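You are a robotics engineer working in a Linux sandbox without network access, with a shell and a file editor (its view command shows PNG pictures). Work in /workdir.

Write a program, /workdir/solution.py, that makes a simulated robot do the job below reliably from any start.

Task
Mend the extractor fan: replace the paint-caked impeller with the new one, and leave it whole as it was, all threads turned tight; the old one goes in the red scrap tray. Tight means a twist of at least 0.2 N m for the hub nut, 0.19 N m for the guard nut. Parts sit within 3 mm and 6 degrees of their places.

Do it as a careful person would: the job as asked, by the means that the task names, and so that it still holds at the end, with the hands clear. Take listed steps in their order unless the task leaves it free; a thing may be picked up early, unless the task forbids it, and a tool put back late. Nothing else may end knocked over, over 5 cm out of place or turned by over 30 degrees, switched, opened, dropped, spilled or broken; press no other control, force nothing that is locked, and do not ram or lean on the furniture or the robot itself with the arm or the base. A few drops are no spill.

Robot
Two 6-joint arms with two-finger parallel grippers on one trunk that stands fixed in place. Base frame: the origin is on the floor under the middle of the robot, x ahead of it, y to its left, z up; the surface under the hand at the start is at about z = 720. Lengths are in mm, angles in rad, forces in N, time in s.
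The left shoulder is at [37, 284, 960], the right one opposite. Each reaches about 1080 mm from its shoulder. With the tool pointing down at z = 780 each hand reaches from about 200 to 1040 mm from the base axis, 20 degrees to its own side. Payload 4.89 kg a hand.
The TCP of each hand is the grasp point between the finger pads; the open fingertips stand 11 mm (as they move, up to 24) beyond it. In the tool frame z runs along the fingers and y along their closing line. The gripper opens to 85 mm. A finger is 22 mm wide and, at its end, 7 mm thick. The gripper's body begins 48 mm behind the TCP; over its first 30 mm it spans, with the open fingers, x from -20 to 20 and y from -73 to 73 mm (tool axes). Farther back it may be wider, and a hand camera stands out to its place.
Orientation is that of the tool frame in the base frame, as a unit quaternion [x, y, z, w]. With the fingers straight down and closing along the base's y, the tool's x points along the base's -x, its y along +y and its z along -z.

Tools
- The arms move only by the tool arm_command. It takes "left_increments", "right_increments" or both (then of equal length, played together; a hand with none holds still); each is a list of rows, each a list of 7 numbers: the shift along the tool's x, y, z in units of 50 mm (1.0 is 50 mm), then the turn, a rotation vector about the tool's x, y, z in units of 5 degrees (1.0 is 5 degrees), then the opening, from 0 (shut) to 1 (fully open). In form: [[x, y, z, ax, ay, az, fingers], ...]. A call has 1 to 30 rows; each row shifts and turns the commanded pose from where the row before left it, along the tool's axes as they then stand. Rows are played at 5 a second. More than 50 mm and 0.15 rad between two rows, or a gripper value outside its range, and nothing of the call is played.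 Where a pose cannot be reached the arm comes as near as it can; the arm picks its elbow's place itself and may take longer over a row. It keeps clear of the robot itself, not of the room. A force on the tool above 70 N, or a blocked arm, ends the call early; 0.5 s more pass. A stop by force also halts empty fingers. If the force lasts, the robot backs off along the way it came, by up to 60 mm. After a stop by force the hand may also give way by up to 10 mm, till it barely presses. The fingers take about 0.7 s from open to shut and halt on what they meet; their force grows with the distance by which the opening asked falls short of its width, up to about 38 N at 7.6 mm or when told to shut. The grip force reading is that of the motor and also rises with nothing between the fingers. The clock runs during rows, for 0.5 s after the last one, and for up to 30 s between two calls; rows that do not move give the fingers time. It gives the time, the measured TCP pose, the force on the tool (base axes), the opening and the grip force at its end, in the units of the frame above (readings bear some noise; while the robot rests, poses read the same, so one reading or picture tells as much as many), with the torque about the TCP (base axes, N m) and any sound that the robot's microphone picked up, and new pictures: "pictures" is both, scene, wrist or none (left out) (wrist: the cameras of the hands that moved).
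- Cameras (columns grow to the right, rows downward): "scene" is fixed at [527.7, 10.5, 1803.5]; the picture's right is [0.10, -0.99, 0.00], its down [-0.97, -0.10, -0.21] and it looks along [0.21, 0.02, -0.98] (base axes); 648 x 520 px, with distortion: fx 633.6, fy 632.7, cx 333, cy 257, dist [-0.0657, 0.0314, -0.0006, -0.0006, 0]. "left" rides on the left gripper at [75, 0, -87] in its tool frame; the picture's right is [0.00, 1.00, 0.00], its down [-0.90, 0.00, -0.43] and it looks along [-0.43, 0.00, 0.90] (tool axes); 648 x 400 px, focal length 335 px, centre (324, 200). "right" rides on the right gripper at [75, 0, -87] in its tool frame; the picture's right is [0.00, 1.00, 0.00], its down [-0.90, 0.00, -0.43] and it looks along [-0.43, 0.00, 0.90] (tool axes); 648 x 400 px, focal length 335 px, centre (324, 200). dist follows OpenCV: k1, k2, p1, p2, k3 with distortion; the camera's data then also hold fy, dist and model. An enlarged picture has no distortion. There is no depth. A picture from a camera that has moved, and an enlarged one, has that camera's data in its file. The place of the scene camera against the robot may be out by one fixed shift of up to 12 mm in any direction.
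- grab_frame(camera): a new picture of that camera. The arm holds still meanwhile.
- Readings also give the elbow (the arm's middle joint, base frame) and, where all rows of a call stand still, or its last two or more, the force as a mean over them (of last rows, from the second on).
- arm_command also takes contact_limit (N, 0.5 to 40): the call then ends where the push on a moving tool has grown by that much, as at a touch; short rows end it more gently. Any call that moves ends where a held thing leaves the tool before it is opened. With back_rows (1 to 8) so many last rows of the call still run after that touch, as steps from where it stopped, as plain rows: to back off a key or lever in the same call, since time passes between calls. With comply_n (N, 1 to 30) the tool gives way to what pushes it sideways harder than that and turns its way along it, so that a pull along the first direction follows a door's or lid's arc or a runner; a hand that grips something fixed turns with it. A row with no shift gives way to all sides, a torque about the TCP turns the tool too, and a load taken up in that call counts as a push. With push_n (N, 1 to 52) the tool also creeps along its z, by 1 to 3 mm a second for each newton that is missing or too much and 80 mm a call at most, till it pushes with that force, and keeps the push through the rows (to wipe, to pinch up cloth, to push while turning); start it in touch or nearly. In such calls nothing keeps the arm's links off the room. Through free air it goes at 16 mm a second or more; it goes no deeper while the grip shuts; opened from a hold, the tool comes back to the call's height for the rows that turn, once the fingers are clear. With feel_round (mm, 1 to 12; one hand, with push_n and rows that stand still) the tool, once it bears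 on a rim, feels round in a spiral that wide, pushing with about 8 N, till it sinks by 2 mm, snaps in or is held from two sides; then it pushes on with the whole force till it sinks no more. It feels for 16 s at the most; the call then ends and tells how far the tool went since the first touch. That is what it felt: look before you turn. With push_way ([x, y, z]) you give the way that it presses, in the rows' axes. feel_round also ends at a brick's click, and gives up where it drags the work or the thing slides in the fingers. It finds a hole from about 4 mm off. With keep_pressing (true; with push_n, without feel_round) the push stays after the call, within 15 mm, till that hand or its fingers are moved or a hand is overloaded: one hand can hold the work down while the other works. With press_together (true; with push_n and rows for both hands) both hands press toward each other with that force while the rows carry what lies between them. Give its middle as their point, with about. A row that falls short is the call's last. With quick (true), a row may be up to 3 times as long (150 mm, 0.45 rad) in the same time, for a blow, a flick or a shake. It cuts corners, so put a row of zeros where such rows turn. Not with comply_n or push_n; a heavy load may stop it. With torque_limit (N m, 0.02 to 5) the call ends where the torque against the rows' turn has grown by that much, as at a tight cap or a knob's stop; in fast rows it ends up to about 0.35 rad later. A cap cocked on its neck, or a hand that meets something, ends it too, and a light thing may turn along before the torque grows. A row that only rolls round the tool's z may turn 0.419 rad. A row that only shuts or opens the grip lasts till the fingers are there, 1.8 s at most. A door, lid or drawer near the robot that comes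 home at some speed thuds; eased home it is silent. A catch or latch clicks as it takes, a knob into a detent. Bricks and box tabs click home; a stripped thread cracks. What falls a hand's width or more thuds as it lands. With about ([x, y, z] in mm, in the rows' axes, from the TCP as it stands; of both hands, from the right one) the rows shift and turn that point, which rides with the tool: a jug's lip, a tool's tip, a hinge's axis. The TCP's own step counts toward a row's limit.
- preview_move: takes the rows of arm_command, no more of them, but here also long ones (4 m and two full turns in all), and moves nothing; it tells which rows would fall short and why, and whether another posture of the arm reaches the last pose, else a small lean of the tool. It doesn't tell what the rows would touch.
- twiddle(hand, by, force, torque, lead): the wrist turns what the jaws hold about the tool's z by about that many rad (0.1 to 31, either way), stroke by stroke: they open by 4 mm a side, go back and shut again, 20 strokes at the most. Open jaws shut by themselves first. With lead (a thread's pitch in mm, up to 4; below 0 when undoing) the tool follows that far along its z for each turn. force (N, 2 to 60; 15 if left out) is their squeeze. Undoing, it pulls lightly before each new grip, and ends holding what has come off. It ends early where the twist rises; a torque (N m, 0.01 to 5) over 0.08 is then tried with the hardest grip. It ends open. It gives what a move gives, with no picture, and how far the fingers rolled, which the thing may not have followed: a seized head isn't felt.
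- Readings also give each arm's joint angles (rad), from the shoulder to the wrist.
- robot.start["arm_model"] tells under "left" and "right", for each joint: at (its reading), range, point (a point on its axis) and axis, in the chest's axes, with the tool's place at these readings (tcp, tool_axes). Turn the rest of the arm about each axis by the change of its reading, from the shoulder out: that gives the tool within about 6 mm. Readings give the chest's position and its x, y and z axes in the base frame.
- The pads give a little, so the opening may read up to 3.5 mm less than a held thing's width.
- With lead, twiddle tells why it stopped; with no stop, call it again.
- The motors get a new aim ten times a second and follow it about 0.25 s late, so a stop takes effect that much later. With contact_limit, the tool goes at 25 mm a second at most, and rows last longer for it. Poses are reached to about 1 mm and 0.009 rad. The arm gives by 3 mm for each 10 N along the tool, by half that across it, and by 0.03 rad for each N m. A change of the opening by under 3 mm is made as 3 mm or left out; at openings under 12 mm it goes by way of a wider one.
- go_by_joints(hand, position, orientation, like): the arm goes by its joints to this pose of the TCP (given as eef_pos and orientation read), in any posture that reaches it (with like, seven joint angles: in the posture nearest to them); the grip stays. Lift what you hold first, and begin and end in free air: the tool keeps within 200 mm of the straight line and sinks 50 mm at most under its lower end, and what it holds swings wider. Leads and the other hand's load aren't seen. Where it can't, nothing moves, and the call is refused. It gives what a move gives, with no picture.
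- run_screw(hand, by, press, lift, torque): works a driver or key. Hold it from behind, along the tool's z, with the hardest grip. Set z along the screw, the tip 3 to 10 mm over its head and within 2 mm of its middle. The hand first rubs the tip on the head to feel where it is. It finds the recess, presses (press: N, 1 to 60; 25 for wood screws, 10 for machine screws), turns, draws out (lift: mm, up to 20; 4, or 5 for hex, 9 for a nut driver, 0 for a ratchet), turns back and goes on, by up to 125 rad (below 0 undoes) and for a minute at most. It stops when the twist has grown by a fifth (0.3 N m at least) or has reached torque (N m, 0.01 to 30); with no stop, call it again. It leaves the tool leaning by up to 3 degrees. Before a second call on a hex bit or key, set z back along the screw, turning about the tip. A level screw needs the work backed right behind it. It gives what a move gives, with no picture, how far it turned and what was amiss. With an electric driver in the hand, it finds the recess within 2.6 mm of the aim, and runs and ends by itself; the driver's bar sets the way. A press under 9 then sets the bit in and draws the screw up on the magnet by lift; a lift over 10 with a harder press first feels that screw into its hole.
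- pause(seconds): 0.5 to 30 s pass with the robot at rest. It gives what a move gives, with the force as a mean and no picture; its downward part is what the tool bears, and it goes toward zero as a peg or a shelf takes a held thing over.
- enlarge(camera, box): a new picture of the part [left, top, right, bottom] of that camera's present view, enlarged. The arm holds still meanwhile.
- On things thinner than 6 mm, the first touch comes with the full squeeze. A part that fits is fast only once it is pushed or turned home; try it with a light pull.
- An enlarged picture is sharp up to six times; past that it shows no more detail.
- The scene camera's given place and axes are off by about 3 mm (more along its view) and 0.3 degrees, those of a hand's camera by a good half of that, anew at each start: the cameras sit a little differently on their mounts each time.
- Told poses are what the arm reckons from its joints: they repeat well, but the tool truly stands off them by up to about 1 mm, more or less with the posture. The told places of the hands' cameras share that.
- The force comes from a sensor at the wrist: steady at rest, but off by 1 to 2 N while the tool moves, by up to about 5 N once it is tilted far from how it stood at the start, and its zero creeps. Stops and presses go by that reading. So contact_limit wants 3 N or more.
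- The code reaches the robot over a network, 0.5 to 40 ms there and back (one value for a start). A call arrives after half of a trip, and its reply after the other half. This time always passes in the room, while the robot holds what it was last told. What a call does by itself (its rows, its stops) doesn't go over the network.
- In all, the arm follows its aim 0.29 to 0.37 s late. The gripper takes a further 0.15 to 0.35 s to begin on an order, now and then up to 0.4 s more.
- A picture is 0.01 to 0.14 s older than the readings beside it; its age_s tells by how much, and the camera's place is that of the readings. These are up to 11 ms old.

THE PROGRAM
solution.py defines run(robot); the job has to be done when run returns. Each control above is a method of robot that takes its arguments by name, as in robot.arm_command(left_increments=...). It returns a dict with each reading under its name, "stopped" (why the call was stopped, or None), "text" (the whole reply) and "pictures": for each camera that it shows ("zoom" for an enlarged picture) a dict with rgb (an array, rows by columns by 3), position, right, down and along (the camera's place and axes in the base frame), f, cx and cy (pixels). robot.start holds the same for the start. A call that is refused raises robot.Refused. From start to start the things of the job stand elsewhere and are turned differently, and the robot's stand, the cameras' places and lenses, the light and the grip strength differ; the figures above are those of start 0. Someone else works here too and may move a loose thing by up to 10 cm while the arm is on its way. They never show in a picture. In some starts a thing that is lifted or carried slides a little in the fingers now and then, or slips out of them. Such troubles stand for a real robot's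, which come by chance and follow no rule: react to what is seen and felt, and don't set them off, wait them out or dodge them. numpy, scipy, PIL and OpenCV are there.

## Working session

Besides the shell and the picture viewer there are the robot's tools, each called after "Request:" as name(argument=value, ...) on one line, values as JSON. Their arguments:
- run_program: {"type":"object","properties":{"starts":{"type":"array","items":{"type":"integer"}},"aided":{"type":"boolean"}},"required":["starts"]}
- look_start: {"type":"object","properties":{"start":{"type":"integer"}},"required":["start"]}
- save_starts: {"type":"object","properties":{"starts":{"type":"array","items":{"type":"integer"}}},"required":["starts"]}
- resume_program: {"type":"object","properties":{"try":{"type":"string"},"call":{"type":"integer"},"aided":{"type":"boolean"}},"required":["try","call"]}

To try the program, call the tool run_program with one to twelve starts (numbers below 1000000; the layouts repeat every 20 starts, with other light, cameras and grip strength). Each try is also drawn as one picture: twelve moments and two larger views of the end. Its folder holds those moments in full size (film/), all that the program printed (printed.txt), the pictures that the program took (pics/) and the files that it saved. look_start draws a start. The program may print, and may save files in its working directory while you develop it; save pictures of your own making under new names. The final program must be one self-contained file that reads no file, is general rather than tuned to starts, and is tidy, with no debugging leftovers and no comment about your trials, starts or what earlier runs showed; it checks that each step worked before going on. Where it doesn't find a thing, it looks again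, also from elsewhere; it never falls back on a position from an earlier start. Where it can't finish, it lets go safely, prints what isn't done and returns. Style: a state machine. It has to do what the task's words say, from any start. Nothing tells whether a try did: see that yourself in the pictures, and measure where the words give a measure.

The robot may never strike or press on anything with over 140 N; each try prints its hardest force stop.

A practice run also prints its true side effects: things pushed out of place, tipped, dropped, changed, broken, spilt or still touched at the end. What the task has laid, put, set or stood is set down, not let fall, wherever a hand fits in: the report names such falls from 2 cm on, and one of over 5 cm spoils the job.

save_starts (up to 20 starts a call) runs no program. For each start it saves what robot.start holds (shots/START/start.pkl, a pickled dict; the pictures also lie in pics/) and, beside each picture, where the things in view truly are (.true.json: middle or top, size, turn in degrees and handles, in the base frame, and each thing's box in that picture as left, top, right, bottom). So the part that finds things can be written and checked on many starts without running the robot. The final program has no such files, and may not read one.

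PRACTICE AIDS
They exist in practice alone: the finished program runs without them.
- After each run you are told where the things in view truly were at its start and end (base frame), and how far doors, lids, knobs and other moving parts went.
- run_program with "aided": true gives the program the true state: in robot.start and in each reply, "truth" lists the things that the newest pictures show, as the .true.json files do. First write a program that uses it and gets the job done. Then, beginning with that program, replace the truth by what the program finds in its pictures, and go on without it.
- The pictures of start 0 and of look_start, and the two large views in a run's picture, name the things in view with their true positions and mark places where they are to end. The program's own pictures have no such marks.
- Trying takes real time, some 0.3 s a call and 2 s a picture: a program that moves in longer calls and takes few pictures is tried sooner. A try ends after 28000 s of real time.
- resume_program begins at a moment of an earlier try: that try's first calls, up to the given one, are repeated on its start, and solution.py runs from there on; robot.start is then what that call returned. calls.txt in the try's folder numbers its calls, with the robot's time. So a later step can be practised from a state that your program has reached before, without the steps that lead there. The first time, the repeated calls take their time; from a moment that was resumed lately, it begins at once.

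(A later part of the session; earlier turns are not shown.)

```bash
cd /workdir && wc -l src/*.py && cat runs/041_start50/log.txt | head -60; ls runs/041_start50 runs/041_start50/v
```

```text
   85 src/a_geometry.py
  132 src/b_shapes.py
  225 src/c_vision.py
  179 src/d_arm.py
  542 src/e_job.py
  142 src/z_dev.py
 1305 total
            T new impeller (599.0, 243.0, 738.0, -130.0, 11)
            T fan guard (775.0, -145.0, 811.0, -90.0, 0)
            T hub nut (775.0, -145.0, 788.0, -90.0, 0)
            T guard nut0 (775.0, -59.0, 813.0, -90.0, 0)
            T guard nut1 (775.0, -231.0, 813.0, -90.0, 0)
            T paint-caked impeller (775.0, -148.0, 768.0, -90.0, 0)
            T red scrap tray (853.0, 201.0, 743.0, -90.0, 0)
            T fan housing (775.0, -145.0, 770.0, -90.0, 0)
            T extractor fan board (775.0, -145.0, 724.0, -90.0, 0)
DROPTEST old
== STATE draw back the left arm call 0 real 0
  #1 l _play_drop<draw_back       t=5.4 n24 [479.7 239.7 900.7] e [-0.3 -0.3  0.7] [ 0.1  0.3 -0.1] F [0.6, -1.0, 1.5] Tz 0.11 gap 85.1 j6 -129 
== STATE find the fan call 1 real 3
  #2 r _play_drop<travel          t=8.0 n10 [ 717.4 -119.8 1022.5] e [0.4 0.1 0.1] [0.1 0.  0. ] F [0.1, -0.5, 0.6] Tz -0.01 gap 85.1 j6 14 
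            T leaflet (1089.0, -175.0, 853.0, -99.0, 0)
      search CLOSED_FAN v 2 near [ 820. -120.  728.] best [ 774. -146.  728.    0.  -90.] [0.86 0.53 0.52 0.41] 0.5s
      search CLOSED_FAN v 2 near [ 774. -146.  728.] best [ 774. -146.  728.    0.  -90.] [ 0.85 -1.   -1.   -1.  ] 0.1s
      search CLOSED_FAN v 2 near [692. -40. 728.] best [692.   -40.   728.     0.   -13.17] [ 0.4 -1.  -1.  -1. ] 0.1s
      search CLOSED_FAN v 2 near [ 690. -214.  728.] best [ 690.   -214.    728.      0.    -13.17] [ 0.36 -1.   -1.   -1.  ] 0.1s
      search CLOSED_FAN v 2 near [ 850. -274.  728.] best [ 846.   -280.    728.      0.    -32.93] [ 0.41 -1.   -1.   -1.  ] 0.1s
      fit recognise<find CLOSED_FAN v [2] [ 773.83 -145.66  728.85    0.24  -90.22] d [-0.17  0.34  0.85] stray 1.35 share 0.92
  #5 r _play_drop<open            t=11.8 n1 [ 717.4 -119.7 1022.6] e [0.  0.1 0.1] [0. 0. 0.] F [0.1, -0.5, -0.2] Tz -0.01 gap 0.0 j6 14 
  #6 r _play_drop<travel          t=14.0 n8 [ 773.4 -145.6  869.7] e [-0.4  0.1 -0.4] [0.1 0.  0. ] F [-0.2, -0.2, 0.3] Tz 0.01 gap 0.0 j6 11 
  #7 r _play_drop<survey_fan      t=17.8 n23 [ 773.6 -146.1  844.1] e [ 0.2 -0.5 19.4] [0. 0. 0.] F [0.0, 0.0, 1.4] Tz 0.01 gap 0.0 j6 11 stopped in row 16 (right hand): the force on the tool changed by as much as was asked; the
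  #8 r _play_drop<survey_fan      t=18.8 n2 [ 773.8 -146.   883.7] e [ 0.2  0.1 -0.4] [0. 0. 0.] F [-0.1, -0.1, -0.6] Tz -0.01 gap 0.0 j6 11 
  #9 r _play_drop<open            t=20.6 n1 [ 773.8 -145.9  883.7] e [ 0.2  0.2 -0.4] [0. 0. 0.] F [-0.2, 0.1, -0.2] Tz -0.01 gap 85.1 j6 11 
  #10 r _play_drop<survey_fan      t=21.4 n1 [ 773.5 -145.2  897.9] e [-0.3  0.5  0.1] [0. 0. 0.] F [-0.1, -0.3, -0.1] Tz -0.03 gap 85.1 j6 11 
  #11 r _play_drop<roll_to         t=23.4 n7 [ 774.2 -145.4  897.5] e [ 0.4  0.3 -0.3] [-0.  -0.   0.1] F [0.2, 0.0, 0.3] Tz 0.0 gap 85.1 j6 -135 
  #14 r _play_drop<survey_fan      t=25.5 n2 [ 773.6 -205.7  897.6] e [ 0.  -0.  -0.2] [ 0.1 -0.1 -0.1] F [0.1, 0.5, 0.3] Tz -0.01 gap 85.1 j6 -140 
  #15 r _play_drop<roll_to         t=27.1 n5 [ 773.6 -206.   897.8] e [ 0.  -0.3  0. ] [-0.1 -0.1 -0.3] F [0.1, 0.2, -0.2] Tz -0.01 gap 85.1 j6 -45 
  #18 r _play_drop<survey_fan      t=29.6 n4 [774.1 -86.  897.6] e [ 0.  -0.3 -0.2] [-0.2 -0.   0. ] F [0.4, 0.3, 0.4] Tz 0.0 gap 85.1 j6 -36 
  #19 r _play_drop<roll_to         t=31.0 n4 [774.2 -85.5 897.6] e [ 0.1  0.2 -0.2] [-0.2  0.  -0.2] F [-0.1, -0.2, 0.4] Tz 0.0 gap 85.1 j6 45 
  #22 r _play_drop<survey_fan      t=33.0 n2 [ 774.  -144.6  897.7] e [ 0.2  1.1 -0.1] [-0.1  0.1  0. ] F [-0.1, 0.5, -0.1] Tz 0.0 gap 85.1 j6 41 
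  #23 r _play_drop<roll_to         t=34.6 n5 [ 774.  -145.2  897.9] e [0.2 0.5 0.1] [-0.2 -0.1 -0. ] F [-0.6, 0.5, 0.1] Tz -0.01 gap 85.1 j6 135 
      search CLOSED_FAN v 3 near [ 773.83 -145.66  727.8 ] best [ 777.83 -143.66  727.8     0.    -90.22] [ 0.84 -1.   -1.   -1.  ] 0.0s
      fit calibrate<calibrate CLOSED_FAN v [3] [ 777.29 -143.3   728.53    0.64  -90.3 ] d [-0.53  0.35  0.73] stray 2.12 share 0.85
      search CLOSED_FAN v 4 near [ 773.83 -145.66  727.8 ] best [ 775.83 -147.66  727.8     0.    -90.22] [ 0.71 -1.   -1.   -1.  ] 0.0s
      fit calibrate<calibrate CLOSED_FAN v [4] [ 776.05 -146.17  729.54    0.52  -90.17] d [0.23 1.49 1.74] stray 3.15 share 0.84
      search CLOSED_FAN v 5 near [ 773.83 -145.66  727.8 ] best [ 773.83 -145.66  727.8     0.    -90.22] [ 0.71 -1.   -1.   -1.  ] 0.0s
      fit calibrate<calibrate CLOSED_FAN v [5] [ 772.4  -144.99  729.66    0.11  -90.28] d [-1.43  0.67  1.86] stray 2.71 share 0.88
      search CLOSED_FAN v 6 near [ 773.83 -145.66  727.8 ] best [ 773.83 -141.66  727.8     0.    -90.22] [ 0.65 -1.   -1.   -1.  ] 0.0s
      fit calibrate<calibrate CLOSED_FAN v [6] [ 774.16 -141.43  729.57    0.29  -90.29] d [0.33 0.23 1.77] stray 2.40 share 0.82
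      CALIB [-2.2   2.27  1.9 ] [ 0.05  0.19 -0.22] [ 775.2  -143.91  727.84    0.    -89.98] share 0.85
== STATE find the new impeller call 25 real 31
  #26 r _play_drop<travel          t=36.8 n2 [ 773.9 -145.8  897.4] e [ 0.1 -0.1 -0.4] [ 0. -0. -0.] F [-0.4, 0.1, 0.4] Tz 0.0 gap 85.1 j6 135 
  #27 r _play_drop<roll_to         t=38.6 n6 [ 773.9 -145.6  897.8] e [0.1 0.1 0. ] [ 0.  -0.1  0.2] F [0.2, 0.5, 0.2] Tz 0.0 gap 85.1 j6 -0 
  #28 r _play_drop<travel          t=42.6 n17 [ 560.6 -519.9  951.2] e [0.6 0.1 1.2] [-0.1 -0.2  0.2] F [-0.1, 0.8, 0.5] Tz -0.01 gap 85.1 j6 -27 
  #29 l _play_drop<travel          t=46.2 n15 [ 575.3 -114.2  902.4] e [ 0.1 -0.3 -0.4] [0.2 0.3 0. ] F [0.7, -1.3, 1.4] Tz 0.13 gap 85.1 j6 -99 
  #32 l _play_drop<travel          t=48.9 n5 [644.8 -94.  902.6] e [-0.4 -0.1 -0.2] [-0.2 -0.1  0.1] F [0.9, -1.2, 1.9] Tz 0.13 gap 85.1 j6 -106 
      search CLOSED_FAN v 7 near [ 775.2  -143.91  727.84] best [ 767.2  -147.91  727.84    0.    -89.98] [ 0.76 -1.   -1.   -1.  ] 0.0s
      fit calibrate<calibrate CLOSED_FAN v [7] [ 767.87 -148.91  728.35    0.28  -90.22] d [ 0.67 -1.    0.51] stray 1.83 share 0.61
      search CLOSED_FAN v 8 near [ 775.2  -143.91  727.84] best [ 773.2  -147.91  727.84    0.    -86.98] [ 0.65 -1.   -1.   -1.  ] 0.0s
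      fit calibrate<calibrate CLOSED_FAN v [8] [ 773.63 -147.36  728.65    0.36  -87.02] d [0.43 0.56 0.81] stray 1.62 share 0.55
      CALIB [ 3.43 -0.62  2.51] [ 0.06  0.66 -0.07] [ 775.13 -143.98  727.84    0.    -89.98] share 0.54
!! SETBACK find the new impeller : Setback("the left camera's views of the fan disagree")
  #35 l _play_drop<release         t=50.9 n1 [ 628.5 -106.   925.3] e [ 0.2 -0.6  0.4] [ 0.  -0.1 -0. ] F [1.4, -0.6, 1.2] Tz 0.1 gap 85.1 j6 -104 
== STATE find the new impeller call 35 real 41
  #36 l _play_drop<travel          t=52.3 n4 [ 575.2 -114.2  903.5] e [ 0.  -0.3  0.7] [ 0.3 -0.1  0.1] F [1.3, -1.0, 2.3] Tz 0.15 gap 85.1 j6 -99 
  #39 l _play_drop<travel          t=55.0 n5 [645.7 -94.2 902.4] e [ 0.5 -0.3 -0.4] [-0.   0.1 -0.3] F [1.0, -0.9, 1.3] Tz 0.11 gap 85.1 j6 -106 
      search CLOSED_FAN v 9 near [ 775.2  -143.91  727.84] best [ 769.2  -147.91  727.84    0.    -89.98] [ 0.74 -1.   -1.   -1.  ] 0.0s
runs/041_start50:
calls.txt
film
film.png
fits.pkl
log.txt
pics
printed.txt
solution.py
v

runs/041_start50/v:
000.pkl
000.png
001.pkl
001.png
002.pkl
002.png
003.pkl
003.png
004.pkl
004.png
005.pkl
005.png
006.pkl
006.png
007.pkl
007.png
008.pkl
008.png
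009.pkl
009.png
010.pkl
010.png
011.pkl
011.png
012.pkl
012.png
013.pkl
013.png
014.pkl
014.png
state_0000.pkl
state_0001.pkl
state_0025.pkl
state_0035.pkl
state_0042.pkl
state_0049.pkl
```

```bash
cd /workdir && cat src/c_vision.py
```

```text
# ---------------------------------------------------------------------------------------------
# Vision: a coarse search for a shape on a level plane, then a fit of its edges in the picture.
# ---------------------------------------------------------------------------------------------

MOUNT_SLACK = (2, 2, 2, 0.25, 0.25, 0.25)
FREE = (5, 5, 5, 6, 6, 4)
ROUGH = (5, 5, 5, 1, 1, 3)
FLAT = (3, 3, 0.01, 0.01, 0.01, 2)
SNUG = (1.5, 1.5, 0.2, 0.3, 0.3, 3)
AGREEMENT = 0.6     # the share of a shape's edges that has to bear out a fit
LIKENESS = 0.55     # the score that a shape has to reach in close views; wirework stays under it
BRIGHTNESS_AND_HUE = np.array([[1 / 3, 1 / 3, 1 / 3], [0.8, -0.8, 0], [0, -0.8, 0.8]], np.float32)


def finger_reach(gap):
    """How far the fingertips stand beyond the TCP at this opening."""
    return np.interp(gap, [0, 26, 38, 47, 60, 85], [24.3, 23.8, 22.8, 21.4, 18.9, 11])


def finger_outlines(tip, half):
    """Pad, finger and knuckle, each as its half width and its corners in the tool's y and z."""
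    return [(11, [(half - 1, tip), (half + 8, tip), (half - 1, tip - 42), (half + 8, tip - 42)]),
            (7, [(half, tip - 11), (half + 14, tip - 11), (half + 16, tip - 42), (half, tip - 42)]),
            (15, [(half - 1, tip - 42), (half + 20, tip - 39), (65, -62), (12 + half / 2, -62)])]


def told_camera(picture):
    camera = shift(*picture["position"])
    axes = np.column_stack([picture[name] for name in ("right", "down", "along")])
    camera[:3, :3] = Rotation.from_matrix(axes).as_matrix()
    return camera


class View:
    """A hand camera's picture, with the camera's pose and a mask of what the fingers hide."""

    def __init__(self, picture, tool, gap, mount):
        self.rgb = np.asarray(picture["rgb"], np.float32)
        self.image = cv2.GaussianBlur(self.rgb @ BRIGHTNESS_AND_HUE.T, (0, 0), 0.8)
        self.focal = picture["f"]
        self.centre = np.array([picture["cx"], picture["cy"]]) - 0.5
        self.tool, self.camera = tool, tool @ mount
        self.world = inv(self.camera)
        self.open = np.ones(self.rgb.shape[:2], np.float32)
        for x, corners in finger_outlines(finger_reach(gap), gap / 2):
            for side in (1, -1):
                self.cover(apply(tool, [(u, side * y, z) for y, z in corners for u in (x, -x)]))

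    def cover(self, points):
        """Mask what a convex body with these corners hides."""
        cv2.fillConvexPoly(self.open, cv2.convexHull(self.project(points).astype(np.int32)), 0)

    def is_red(self, points):
        """Judged against the picture's mean colour, which takes out the camera's cast."""
        pixels = self.project(points)[None]
        colour = self.sample(self.rgb, pixels)[self.shows(pixels)].sum(axis=0)
        red, green, blue = colour / self.rgb.mean(axis=(0, 1))
        return bool(red > 1.5 * max(green, blue))

    def project(self, points):
        local = apply(self.world, points)
        return self.focal * local[..., :2] / np.maximum(local[..., 2:], 1) + self.centre

    @staticmethod
    def sample(image, pixels):
        return cv2.remap(image, pixels.astype(np.float32), None, cv2.INTER_LINEAR)

    def shows(self, pixels):
        return self.sample(self.open, pixels) > 0.99

    def scale(self, points):
        """Pixels to the mm at these points."""
        return self.focal / np.maximum(apply(self.world, points)[..., 2], 1)

    def edge_map(self, centre, count, cell):
        """Edge directions (as doubled angles) on a level grid about centre, and what is in view."""
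        steps = (np.arange(2 * count + 1) - count) * cell
        grid = centre + np.stack(np.broadcast_arrays(steps[:, None], steps, 0.0), axis=-1)
        pixels = self.project(grid)
        blur = max(0.5 * cell * self.scale(centre), 0.3)
        flat = self.sample(cv2.GaussianBlur(self.image, (0, 0), blur), pixels)
        flat /= np.maximum(cv2.blur(flat[..., :1], (5, 5))[..., None], 0) + 25
        dx, dy = (cv2.Sobel(flat, -1, *order, scale=1 / 8) for order in ((0, 1), (1, 0)))
        xx, yy, xy = (dx * dx).sum(-1), (dy * dy).sum(-1), (dx * dy).sum(-1)
        shown = cv2.erode(self.shows(pixels).astype(np.float32), np.ones((3, 3)))
        weight = shown / (xx + yy + 0.02 ** 2)
        return (yy - xx) * weight, -2 * xy * weight, shown


def search(view, shape, near, radius, swing=180):
    """The best poses of a shape within radius of a pose and as high, turned by swing at most."""
    cell = float(np.clip(shape.radius / 20, 0.6, 2.0))
    reach, margin = int(radius / cell) + 1, int(np.hypot(shape.radius, shape.height) / cell) + 2
    layers = cache(lambda k: view.edge_map(place(near) + [0, 0, k * cell], reach + margin, cell))
    span = min(swing, shape.period / 2) if shape.period else 0
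    turns = np.linspace(-span, span, 1 + 2 * round(np.radians(span) * shape.radius / (2.4 * cell)))
    size, sight = 2 * reach + 1, place(view.camera) - place(near)
    best, best_turn = np.full((size, size), -1.0), np.zeros((size, size))
    for angle in turns:
        pose = near @ turn(z=angle)
        shown = shape.edges[shape.shown_to(place(inv(pose) @ view.camera))]
        edges = moved(shift(*-place(pose)) @ pose, shown)
        ways = edges[:, 3:] - edges[:, 5:] * sight / sight[2]
        doubled = 2 * np.arctan2(ways[:, 1], ways[:, 0])
        corners = np.round(edges[:, :3] / cell).astype(int) + [margin, margin, 0]
        total, seen = np.zeros((2, size, size), np.float32)
        for (i, j, k), way in zip(corners, doubled):
            cos, sin, visible = (layer[i:i + size, j:j + size] for layer in layers(k))
            total += cos * np.float32(np.cos(way)) + sin * np.float32(np.sin(way))
            seen += visible
        score = total / np.maximum(seen, 0.6 * len(edges))
        best_turn[score > best] = angle
        best = np.maximum(best, score)
    found = []
    for _ in range(4):
        i, j = np.unravel_index(best.argmax(), best.shape)
        offset = shift((i - reach) * cell, (j - reach) * cell)
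        found.append((best[i, j], offset @ near @ turn(z=best_turn[i, j])))
        cv2.circle(best, (int(j), int(i)), max(int(shape.radius / cell / 2), 3), -1, -1)
    return found


def triangulate(views, poses, height):
    """The last pose, moved to where the rays to a point at this height in each pose cross."""
    points = [apply(pose, [0, 0, height]) for pose in poses]
    rays = [unit(point - place(view.camera)) for view, point in zip(views, points)]
    across = [np.eye(3) - np.outer(ray, ray) for ray in rays]
    crossing = np.linalg.solve(sum(across), sum(a @ point for a, point in zip(across, points)))
    return shift(*crossing - points[-1]) @ poses[-1]


class Edges:
    """Where a view shows the edges of a shape, looked for within reach of a supposed pose."""

    def __init__(self, view, shape, pose, reach):
        local = shape.edges[shape.shown_to(place(inv(pose) @ view.camera))]
        edges = moved(pose, local)
        pixels, scale = view.project(edges[:, :3]), view.scale(edges[:, :3])
        normal = unit(view.project(edges[:, :3] + 0.1 * edges[:, 3:]) - pixels)[:, ::-1] * [1, -1]
        span = max(reach * np.median(scale), 2.0)
        steps = np.arange(-span - 1, span + 1.01, 0.5)
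        lines = pixels[:, None] + steps[:, None] * normal[:, None]
        beside = normal[:, None, ::-1] * [1, -1]
        profile = sum(view.sample(view.image, lines + k * beside) for k in (-1.5, 0, 1.5)) / 3
        slope = np.linalg.norm(profile[:, 2:] - profile[:, :-2], axis=-1)
        strength = slope / (profile[:, 1:-1, 0] + 25)
        peak = (slope[:, 1:-1] >= slope[:, :-2]) & (slope[:, 1:-1] > slope[:, 2:])
        merit = peak * np.sqrt(strength[:, 1:-1]) * np.exp(-(steps[2:-2] / span) ** 2)
        rows, at = np.arange(len(edges)), merit.argmax(axis=1) + 1
        before, top, after = (slope[rows, at + k] for k in (-1, 0, 1))
        fine = 0.25 * (after - before) / np.maximum(2 * top - before - after, 1e-6)
        visible = view.shows(lines).all(axis=1)
        keep = visible & (merit.max(axis=1) > 0.1)
        self.view, self.visible, self.due = view, visible.sum(), len(local)
        self.points, self.normal, self.scale = local[keep, :3], normal[keep], scale[keep]
        self.pixels = pixels[keep] + (steps[at + 1] + fine)[keep, None] * normal[keep]
        self.noise = np.maximum(0.15, 0.4 / self.scale)

    def misfit(self, pose):
        """How far each edge lies from where this pose puts it, in units of its noise."""
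        error = self.view.project(apply(pose, self.points)) - self.pixels
        return (error * self.normal).sum(axis=1) / self.scale / self.noise


def soften(misfit, width):
    """Residuals whose squares level off beyond width, so that stray edges count little."""
    return 0.5 * misfit / np.sqrt(1 + (misfit / width) ** 2)


def fit(views, shape, guess, slack, reaches=(2.5, 1.2, 0.7)):
    """The pose near a guess that suits the views best, and the share of edges that bear it out.

    slack holds the standard deviations of the guess: three shifts, three turns.
    """
    slack, change, pose = np.array(slack, float), np.zeros(6), guess
    for reach in reaches:
        found = [Edges(view, shape, pose, reach) for view in views]

        def residuals(trial):
            trial_pose = guess @ nudge(trial * slack)
            misfits = np.concatenate([edges.misfit(trial_pose) for edges in found])
            return np.append(soften(misfits, 2 * reach), trial)

        change = least_squares(residuals, change, method="lm").x
        pose = guess @ nudge(change * slack)
    agreeing = sum((np.abs(edges.misfit(pose)) < 2.5).sum() for edges in found)
    return pose, agreeing / sum(max(edges.visible, 0.3 * edges.due) for edges in found)


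def identify(views, shapes, near, height):
    """Which of some shapes close views show near a pose: its index and its pose, or None."""
    outcomes = []
    for index, shape in enumerate(shapes):
        scores, poses = zip(*(search(view, shape, near, 12)[0] for view in views))
        pose, share = fit(views, shape, triangulate(views, poses, height), FREE)
        if share > AGREEMENT and np.mean(scores) > LIKENESS:
            outcomes.append((share + np.mean(scores) / 2, index, pose))
    return max(outcomes)[1:] if outcomes else None


def calibrate(views, shape, guess, slack):
    """The correction of a camera's mount, and the pose of a shape, on which all views agree."""
    slack, change = np.concatenate([MOUNT_SLACK, slack]), np.zeros(12)

    def outcome(trial):
        return nudge((trial * slack)[:6]), guess @ nudge((trial * slack)[6:])

    def apparent(trial):
        trim, pose = outcome(trial)
        return [view.tool @ inv(view.tool @ trim) @ pose for view in views]

    def misfits(trial):
        return np.concatenate([edges.misfit(pose) for edges, pose in zip(found, apparent(trial))])

    poses = [fit([view], shape, search(view, shape, guess, 12, 3)[0][1], ROUGH, (3, 1.2))[0]
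             for view in views]
    for reach, width in ((0.8, 20), (2.0, 4), (0.8, 1.5)):
        found = [Edges(view, shape, pose, reach) for view, pose in zip(views, poses)]
        change = least_squares(lambda trial: np.append(soften(misfits(trial), width), trial),
                               change, method="lm").x
        poses = apparent(change)
    share = (np.abs(misfits(change)) < 2.5).sum() / max(sum(edges.visible for edges in found), 1)
    return *outcome(change), share
```

```bash
cd /workdir && cat src/e_job.py
```

```text
# ---------------------------------------------------------------------------------------------
# The job. The right arm works on the fan. The left arm, leaning so that its elbow stays under
# the shelf, ferries the impellers between the right arm and the far end of the bench.
# ---------------------------------------------------------------------------------------------

WORK_AREA = shift(820, -120, 728) @ turn(z=-90)
SPARES_AREA, TRAY_AREA = shift(-140, 330), shift(60, 320)
UNDER_SHELF = (-100, 350, 175)
BACKDROP = 190.0    # What shows farther behind the fan is a picture on the leaflet.
LOOKOUTS = [(0, 0), (-40, 40), (0, -130), (0, 130), (-130, 0), (110, 0), (-130, -150), (-130, 150)]
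LEANING = [shift(z=height) @ turn(z=way) @ turn(y=lean)
           for height, lean, ways in ((45, 45, (150, 180, 210)), (55, 22, range(0, 360, 45)),
                                      (22, 22, range(0, 360, 45))) for way in ways]
PROBES = [(0, 0), (1.2, 0), (-1.2, 0), (0, 1.2), (0, -1.2), (0, 0)]
REACH = 860.0
HAND_RADIUS, HAND_DEPTH, CLEARANCE, STAND_OFF = 85.0, 25.0, 10.0, 55.0

PITCH = 1.0
BEARING, TIGHT = 0.12, 0.33     # N m
ATTEMPTS = 10


class Workshop:
    """What the robot knows of the things on the bench, and how it handles them."""

    def __init__(self, robot):
        self.right = Arm(robot, "right", DOWN, 0, home=(560, -520, 950))
        self.left = Arm(robot, "left", turn(z=-145) @ turn(y=42) @ DOWN, 11, home=(480, 240, 900))
        self.housing = Part("housing", [CLOSED_FAN], RING_TOP + TAB_TOP + NUT_TOP)
        self.tray = Part("scrap tray", [TRAY], TRAY_TOP, red=True)
        self.guard = Part("guard", [GUARD], BOSS_TOP, width=40, depth=9.4, seat=shift(z=RING_TOP),
                          peg=STUD_TOP, spot=(0, -290), seated=True)
        self.guard_nuts = [
            Part(f"{name} guard nut", GUARD_NUT, NUT_TOP, red=False, width=26, depth=9.8,
                 seat=shift(x, 0, RING_TOP + TAB_TOP), peg=STUD_TOP, spot=spot, seated=True)
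            for name, x, spot in (("first", -STUD_SPAN, (-270, -240)),
                                  ("second", STUD_SPAN, (-270, -370)))]
        self.hub_nut = Part("hub nut", HUB_NUT, NUT_TOP, red=True, width=26, depth=10.5,
                            seat=shift(z=MOTOR_TOP + HUB_TOP), peg=SHAFT_TOP, spot=(-270, -110),
                            seated=True)
        self.old, self.new = (
            Part(f"{name} impeller", [IMPELLER], HUB_TOP, width=38, depth=9.5,
                 seat=shift(z=MOTOR_TOP), peg=SHAFT_TOP, spot=(-260, 60), seated=name == "old")
            for name in ("old", "new"))
        self.nuts = [*self.guard_nuts, self.hub_nut]
        self.parts = [self.housing, self.tray, self.guard, self.old, self.new, *self.nuts]
        self.bench = shift(*place(WORK_AREA))

    # Moving about

    def others(self, part):
        return [other for other in self.parts if other is not part and other.pose is not None]

    def room(self, pose, part):
        """The distance from a place to the nearest thing other than part."""
        return min(apart(pose, other.pose) - other.shape.radius for other in self.others(part))

    def safe(self, arm, tool):
        """The tool's pose, raised as far as hand and load need to clear all that stands near."""
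        radius = max(HAND_RADIUS, arm.load.shape.radius if arm.load else 0)
        tops = [other.height for other in self.others(arm.load)
                if apart(other.pose, tool) < radius + other.shape.radius]
        hang = -place(arm.stance @ arm.held)[2] if arm.load else HAND_DEPTH
        floor = max(tops + [place(self.bench)[2]]) + CLEARANCE + hang
        return shift(z=max(floor - place(tool)[2], 0)) @ tool

    def travel(self, arm, goal):
        """Go over whatever is in the way to above a goal; a load is carried as low as can be."""
        if arm is self.right and (abs(arm.roll) > 120 or tilt(arm.aim @ DOWN) > 20):
            raised = self.safe(arm, arm.aim)
            arm.move(raised, shift(*place(raised)) @ turn(z=arm.yaw) @ DOWN)
            arm.roll_to(0)
        goal = self.safe(arm, goal)
        for _ in range(2):
            way = [self.safe(arm, shift(z=-500 if arm.load else 0) @ pose)
                   for pose in line(arm.aim, goal, 30)]
            heights = maximum_filter1d([place(pose)[2] for pose in way], 3 if arm.load else 1)
            way = [shift(z=z - place(pose)[2]) @ pose for z, pose in zip(heights, way)]
            arm.move(self.safe(arm, arm.aim), *way, goal)
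            arm.aim = arm.pose
            if np.linalg.norm(place(arm.pose) - place(goal)) < 5:
                return
        raise Setback(f"the {arm.side} arm fell short of its goal")

    def go_home(self, arm):
        if apart(arm.aim, arm.home) > 10:
            self.travel(arm, arm.home)

    def viewpoint(self, arm, near, height):
        """A pose of the hand from which its camera overlooks a place."""
        ahead = unit((arm.stance @ arm.mount)[:3, 2] * [1, 1, 0])
        spot = place(near) - 0.35 * height * ahead + [0, 0, height]
        if arm is self.left:
            spot = np.minimum(spot, apply(self.bench, UNDER_SHELF))
        else:
            spot[1] = min(spot[1], 0)       # The left arm waits on its own side.
        out = (spot - arm.base) * [1, 1, 0]
        spot -= unit(out) * max(np.linalg.norm(out) - REACH, 0)
        return shift(*spot) @ arm.stance

    # Seeing

    def recognise(self, view, part, near, radius):
        """Take the part's pose from a view; tells whether it shows within radius of a pose."""
        found = [(*search(view, shape, rough, 6)[0], shape) for shape in part.postures
                 for score, rough in search(view, shape, near, radius) if score > 0.3]
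        for score, pose, shape in sorted(found, key=lambda candidate: -candidate[0]):
            if score < 0.45:
                break
            pose, share = fit([view], shape, pose, FREE if part.width else ROUGH, (4, 2, 1))
            red = view.is_red(apply(pose, shape.edges[:, :3] * [0.85, 0.85, 1]))
            twin = any(other.width == part.width and apart(other.pose, pose) < 15
                       for other in self.others(part))
            printed = place(pose)[0] > place(self.bench)[0] + BACKDROP
            if share > AGREEMENT and not twin and not printed and part.red in (None, red):
                part.pose = pose if part.width else level(pose)
                return True
        return False

    def rests(self, part, spot):
        """How a part may lie near a spot: on the bench, on the housing, or leaning on a rim."""
        poses = [shift(z=-4 if part.width else 0)]
        if part.width and apart(spot, self.housing.pose) < 200:
            poses += [shift(z=place(part.seat)[2]), shift(z=STUD_TOP)]
        if part in (self.old, self.new):
            poses += LEANING
        return [shift(*place(spot)) @ pose @ turn(z=heading(spot)) for pose in poses]

    def find(self, arm, part, near=None):
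        """Look for a part round its last known place, from one viewpoint after another."""
        last, near = part.pose, level(part.pose if near is None else near)
        for lookout in LOOKOUTS:
            spot = shift(*lookout, place(self.bench)[2] - place(near)[2]) @ near
            self.travel(arm, self.viewpoint(arm, spot, 170 + part.shape.radius))
            arm.open(85)
            view = arm.look()
            for rest in self.rests(part, spot):
                if self.recognise(view, part, rest, 130 + part.shape.radius / 2):
                    if not part.width or self.measure(arm, part):
                        return
        part.pose = last
        raise Setback(f"the {part.name} is nowhere to be seen")

    def measure(self, arm, part):
        """Take a part's exact pose from two close views; tells whether it was still there."""
        over = self.safe(arm, self.grasp(arm, part) @ shift(z=-STAND_OFF))
        aside = shift(0, 60, -25)
        if arm is self.right:
            aside = turn(z=80 if self.grip_yaw(arm, part) > 0 else -80)
        arm.open(part.width + 20)
        self.travel(arm, over @ aside)
        views = [arm.look(part)]
        arm.move(over)
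        views.append(arm.look(part))
        shapes = part.postures[:1] if part.seated else part.postures
        near = level(part.pose) if part in self.nuts else part.pose
        found = identify(views, shapes, near, part.top)
        if not found:
            return False
        part.posture, part.pose = found
        if tilt(part.pose) < (6 if part in self.nuts else 2.5):     # Too slight to tell from level.
            part.pose = level(part.pose @ shift(z=part.top)) @ shift(z=-part.top)
        return True

    def follow_housing(self):
        """Note any small move of the housing; tells whether it shows about where it was."""
        pose, share = fit([self.right.look()], BASE_PLATE, self.housing.pose, FLAT)
        if share > AGREEMENT and stray(BASE_PLATE, pose, self.housing.pose) > 1.8:
            self.housing.pose = pose
        return share > AGREEMENT

    def visit_housing(self):
        """Clear the way for the right arm, and make sure of the housing and what sits in it."""
        self.go_home(self.left)
        for _ in range(2):
            self.travel(self.right, shift(*apply(self.housing.pose, [0, 0, 165])) @ DOWN)
            if self.follow_housing():
                break
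            self.find(self.right, self.housing)
            self.housing.pose[2, 3] = place(self.bench)[2]
        for part in self.parts:
            part.pose = self.seat(part) if part.seated else part.pose

    def seat(self, part):
        return self.housing.pose @ part.seat

    def check_seated(self, part):
        part.seated = True
        if not self.measure(self.right, part):
            raise Setback(f"the {part.name} does not show in its place")
        error = inv(self.seat(part)) @ part.pose
        askew = abs(wrap(heading(error), part.shape.period)) if part.shape.period else 0
        if np.linalg.norm(place(error)) > 3 or tilt(error) > 3 or askew > 3.5:
            raise Setback(f"the {part.name} does not sit right")

    # Taking and putting

    def grip_yaw(self, arm, part):
        """How to turn the hand: the guard's tabs in view, or else the fingers clear of things."""
        if part is self.guard:
            return wrap(heading(part.pose) + 90, 180)
        if arm is self.left or apart(part.pose, self.housing.pose) < STUD_SPAN + 5:
            return 0

        def finger_room(yaw):
            hand = shift(*place(part.pose)) @ turn(z=yaw)
            fingers = [hand @ shift(y=side * (part.width / 2 + 20)) for side in (1, -1)]
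            return min(15, *(self.room(finger, part) for finger in fingers))

        if part.posture == ON_SIDE:
            return max(wrap(heading(part.pose) + np.array([0, 90]), 180), key=finger_room)
        return max((0, 45, -45, 85), key=finger_room)

    def grasp(self, arm, part):
        yaw = self.grip_yaw(arm, part) - heading(part.pose)
        return (part.pose @ shift(z=part.top - part.depth) @ turn(z=yaw) @ arm.stance
                @ shift(arm.heel, 0, -finger_reach(part.width)))

    def pick(self, arm, part):
        """Find a part and grip it where it is; a nut that has tumbled is stood up first."""
        for _ in range(5):
            if not self.measure(arm, part):
                self.find(arm, part)
            self.grip(arm, part)
            if part.posture == UPRIGHT:
                return
            self.put_aside(arm)
            self.tip_over(part)
        raise Setback(f"the {part.name} does not stand upright")

    def grip(self, arm, part):
        blocked = arm.move(self.grasp(arm, part), pace=4, contact_limit=TOUCH)
        pose, share = fit([arm.look(part)], part.shape, part.pose, SNUG)
        if blocked or share < 0.5 or apart(pose, part.pose) > 2.5:
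            raise Setback(f"the fingers did not get round the {part.name}")
        arm.shut_on(part)
        if part in self.nuts and part.posture == UPRIGHT and self.room(part.pose, part) > 50:
            self.regrip(part, arm.roll - 90)
        part.pose, _ = fit([arm.look(part)], part.shape, part.pose, SNUG)
        arm.held = inv(arm.pose) @ part.pose

    def is_fast(self, arm):
        """Whether the load resists a light pull, twice over; if not, it is left a little raised."""
        return all(arm.rise(8, pace=1, contact_limit=TOUCH) for _ in range(2))

    def lift(self, arm):
        part = arm.load
        if arm.move(self.safe(arm, shift(z=5) @ arm.aim), pace=5, contact_limit=2 * TOUCH):
            raise Setback(f"the {part.name} caught on something")
        part.seated = False

    def holding_at(self, arm, where, yaw=0.0):
        """The pose of the hand that holds its load at a place."""
        tool = turn(z=yaw) @ arm.stance
        return shift(*place(where) - place(tool @ arm.held)) @ tool

    def lower(self, arm, where, slack):
        """Lower the load until it bears; tells whether that was within slack above a place."""
        part = arm.load
        for limit in (TOUCH, 2 * TOUCH):
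            arm.rise(place(where)[2] - place(part.pose)[2] - 12, pace=2, contact_limit=limit)
            if place(part.pose)[2] < place(where)[2] + slack:
                return True
        return False

    def release(self, arm):
        arm.open(max(arm.gap + 20, 45))
        arm.move(arm.aim @ shift(z=-30))

    def put_aside(self, arm):
        part = arm.load
        self.lift(arm)
        spots = [self.bench @ shift(*part.spot) @ shift(*offset)
                 for offset in ((0, 0), (-70, 0), (0, -70), (-70, -70), (70, -70))]
        spot = max(spots, key=lambda pose: min(self.room(pose, part) - part.shape.radius, 40))
        yaw = wrap(-heading(arm.stance @ arm.held), 180) if part.posture == ON_SIDE else 0
        self.travel(arm, self.holding_at(arm, spot, yaw))
        self.lower(arm, spot, 4)
        self.release(arm)

    def tip_over(self, nut):
        """Give a nut that lies put aside a quarter turn towards the robot.

        The fingers come in leaning and take it by its upper far corner, so that they stay
        clear of the bench both before and after the turn.
        """
        arm, foot = self.right, shift(*place(nut.pose))
        body = apply(inv(foot) @ nut.pose, nut.shape.edges[:, :3])
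        near_side, height = body[:, 0].min(), body[:, 2].max()
        grasp = (foot @ shift(near_side + 7.5, 0, 11.5) @ turn(y=60) @ DOWN
                 @ shift(z=-finger_reach(nut.width)))
        arm.move(shift(z=40) @ grasp)
        if arm.move(grasp, pace=4, contact_limit=TOUCH):
            raise Setback(f"the fingers did not get round the {nut.name}")
        arm.shut_on(nut)
        hand = inv(foot @ shift(z=height / 2)) @ arm.aim
        arm.move(*(foot @ shift(z=25) @ turn(y=-angle) @ hand for angle in range(0, 91, 6)))
        arm.rise(-25, pace=2, contact_limit=TOUCH)
        self.release(arm)
        nut.pose = foot

    def bring_to_seat(self, part):
        """Carry the part over its seat, and see that neither it nor the housing has moved."""
        arm = self.right
        self.lift(arm)
        self.travel(arm, self.holding_at(arm, self.seat(part)))
        if not self.follow_housing():
            raise Setback("the housing has moved")
        view, expected = arm.look(part), arm.pose @ arm.held
        pose, share = fit([view], part.shape, expected, SNUG)
        if share < 0.5 or stray(part.shape, pose, expected) > 1.0:
            raise Setback(f"the {part.name} slid in the fingers")

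    def line_up(self, part, yaw, probe):
        """Hold the part just over its stud or shaft."""
        entry = shift(*probe, part.peg + 4 - place(part.seat)[2]) @ self.seat(part)
        self.right.settle(self.holding_at(self.right, entry, yaw))

    # Threads

    def regrip(self, nut, end):
        """Let go, roll towards end by whole flats and grip again; gives the torque's zero."""
        arm = self.right
        nut.pose = shift(*place(arm.pose)[:2], place(nut.pose)[2])
        arm.open(nut.width + 13)
        arm.move(shift(*place(self.grasp(arm, nut))) @ turn(z=arm.yaw) @ DOWN)
        arm.twist(45 * np.trunc(1.02 * (end - arm.roll) / 45))
        zero = arm.torque
        arm.shut_on(nut)
        return zero

    def unscrew(self, nut):
        for _ in range(13):
            if not self.is_fast(self.right):
                return
            self.regrip(nut, STROKE_END)
            self.right.roll_to(-STROKE_END, PITCH, comply_n=YIELD)
        raise Setback(f"the {nut.name} does not come off")

    def start_thread(self, nut):
        arm = self.right
        self.bring_to_seat(nut)
        arm.held[:2, 3] = 0     # Grips from two sides have centred the nut.
        for probe in PROBES:
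            arm.roll_to(-STROKE_END)
            self.line_up(nut, arm.yaw, probe)
            if not arm.rise(-9, pace=1.4, contact_limit=TOUCH):
                raise Setback(f"the {nut.name} does not meet its thread")
            arm.roll_to(STROKE_END, PITCH, push_n=5, comply_n=YIELD)
            if self.is_fast(arm):
                return
            self.lift(arm)
        raise Setback(f"the {nut.name} does not catch its thread")

    def screw_home(self, nut):
        for _ in range(10):
            self.regrip(nut, -STROKE_END)
            bears = self.right.roll_to(STROKE_END, PITCH, comply_n=YIELD, torque_limit=BEARING)
            if bears and self.tighten(nut):
                return
        raise Setback(f"the {nut.name} does not get tight")

    def tighten(self, nut):
        """Turn a nut that bears in small steps; tells whether the twist came up to TIGHT."""
        arm, twists = self.right, [0, 0]
        zero = self.regrip(nut, -STROKE_END)
        for _ in range(18):
            arm.twist(4)
            twists.append(arm.torque - zero)
            if np.mean(twists[-3:]) > TIGHT:
                print(f"The {nut.name} is tightened to {np.mean(twists[-3:]):.2f} N m.")
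                return True
        return False


class Repair(Workshop):
    """The state machine. Each state starts and ends with empty hands, so it can be entered anew."""

    def states(self):
        first, second = self.guard_nuts
        return [
            ("draw back the left arm", self.draw_back),
            ("find the fan", self.survey_fan),
            ("find the new impeller", self.survey_spares),
            ("take off the first guard nut", partial(self.take_off_nut, first)),
            ("take off the second guard nut", partial(self.take_off_nut, second)),
            ("take off the guard", self.take_off_guard),
            ("take off the hub nut", partial(self.take_off_nut, self.hub_nut)),
            ("take off the old impeller", self.take_off_impeller),
            ("put the old impeller in the scrap tray", self.scrap_old_impeller),
            ("fetch the new impeller", self.fetch_new_impeller),
            ("put on the new impeller", partial(self.put_on, self.new)),
            ("tighten the hub nut", partial(self.put_on_nut, self.hub_nut)),
            ("put on the guard", partial(self.put_on, self.guard)),
            ("tighten the first guard nut", partial(self.put_on_nut, first)),
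            ("tighten the second guard nut", partial(self.put_on_nut, second)),
            ("take the hands away", self.clear_hands),
        ]

    def run(self, refusal):
        states, setbacks = self.states(), 0
        while states and setbacks < ATTEMPTS:
            name, step = states[0]
            try:
                step()
                states, setbacks = states[1:], 0
            except (Setback, refusal) as reason:
                print(f"While trying to {name}: {reason}.")
                setbacks += 1
                self.recover(refusal)
        if states:
            with suppress(Setback, refusal):
                self.clear_hands()
                states = states[:-1]
        if states:
            print("Not done: " + ", ".join(name for name, _ in states) + ".")
        else:
            print("The fan is mended.")

    def recover(self, refusal):
        """Get both hands empty and off the work: a loose load is put aside, a fast one let go."""
        for arm in (self.right, self.left):
            for _ in range(3):
                with suppress(Setback, refusal):
                    part = arm.load
                    if part and not (apart(part.pose, self.seat(part)) < 5 and self.is_fast(arm)):
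                        self.put_aside(arm)
                    elif apart(arm.aim, arm.home) > 10:
                        self.release(arm)
                    break

    def draw_back(self):
        self.left.move(shift(450, 180, place(self.left.aim)[2]) @ DOWN, self.left.home)

    def survey_fan(self):
        """Find the fan, feel its height, and set the right camera true by views from all round."""
        arm, housing = self.right, self.housing
        self.find(arm, housing, WORK_AREA)
        boss = shift(*apply(housing.pose, [0, 0, RING_TOP + BOSS_TOP + finger_reach(0)])) @ DOWN
        arm.open(0)
        self.travel(arm, shift(z=25) @ boss)
        if not arm.rise(-45, pace=2, contact_limit=TOUCH):
            raise Setback("the guard was not felt")
        guess = shift(z=place(arm.pose)[2] - place(boss)[2]) @ housing.pose
        arm.rise(40)
        arm.open(85)
        views = []
        for along, roll in ((0, -135), (60, -45), (-60, 45), (0, 135)):
            arm.move(shift(*apply(guess, [along, 0, 170]) - place(arm.aim)) @ arm.aim)
            arm.roll_to(roll)
            views.append(arm.look())
        housing.pose = self.true_camera(arm, views, guess, (5, 5, 0.3, 0.01, 0.01, 3))
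        housing.postures = [BASE_PLATE]
        self.bench = shift(*place(housing.pose))

    def true_camera(self, arm, views, guess, slack):
        trim, pose, share = calibrate(views, CLOSED_FAN, guess, slack)
        if share < AGREEMENT:
            raise Setback(f"the {arm.side} camera's views of the fan disagree")
        arm.mount = trim @ arm.mount
        return pose

    def survey_spares(self):
        """Set the left camera true on the fan, and see that the new impeller is at hand."""
        self.go_home(self.right)
        views = []
        for spot in ((-200, 30, 175), (-130, 50, 175)):
            self.travel(self.left, self.bench @ shift(*spot) @ self.left.stance)
            views.append(self.left.look())
        self.true_camera(self.left, views, self.housing.pose, (0.3, 0.3, 0.3, 0.01, 0.01, 0.05))
        self.find(self.left, self.new, self.bench @ SPARES_AREA)

    def take_off_nut(self, nut):
        self.visit_housing()
        self.pick(self.right, nut)
        self.unscrew(nut)
        self.put_aside(self.right)

    def take_off_guard(self):
        self.visit_housing()
        self.pick(self.right, self.guard)
        self.put_aside(self.right)

    def take_off_impeller(self):
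        self.visit_housing()
        self.pick(self.right, self.old)
        if self.old.seated:
            self.new.seat = self.old.seat @ turn(z=heading(inv(self.housing.pose) @ self.old.pose))
        self.put_aside(self.right)

    def scrap_old_impeller(self):
        arm, tray = self.left, self.tray
        self.go_home(self.right)
        self.find(arm, tray, self.bench @ TRAY_AREA)
        self.pick(arm, self.old)
        self.lift(arm)
        self.travel(arm, self.holding_at(arm, tray.pose))
        if not self.recognise(arm.look(), tray, tray.pose, 110):
            raise Setback("the scrap tray has moved")
        self.travel(arm, self.holding_at(arm, tray.pose))
        if not self.lower(arm, tray.pose @ shift(z=TRAY_FLOOR), 8):
            raise Setback("the old impeller does not go down into the tray")
        self.release(arm)
        if not self.measure(arm, self.old) or apart(self.old.pose, tray.pose) > 25:
            raise Setback("the old impeller does not show in the tray")

    def fetch_new_impeller(self):
        self.pick(self.left, self.new)
        self.put_aside(self.left)

    def put_on(self, part):
        arm = self.right
        self.visit_housing()
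        self.pick(arm, part)
        self.bring_to_seat(part)
        yaw = wrap(heading(self.seat(part)) - heading(arm.stance @ arm.held), part.shape.period)
        for probe in PROBES:
            self.line_up(part, yaw, probe)
            if self.lower(arm, self.seat(part), 1.5):
                break
        else:
            raise Setback(f"the {part.name} does not go on")
        self.release(arm)
        self.check_seated(part)

    def put_on_nut(self, nut):
        arm = self.right
        self.visit_housing()
        self.pick(arm, nut)
        self.unscrew(nut)       # Only after a setback can it be on its thread.
        self.start_thread(nut)
        self.screw_home(nut)
        self.release(arm)
        self.check_seated(nut)

    def clear_hands(self):
        self.go_home(self.right)
        self.go_home(self.left)


def run(robot):
    Repair(robot).run(robot.Refused)
```

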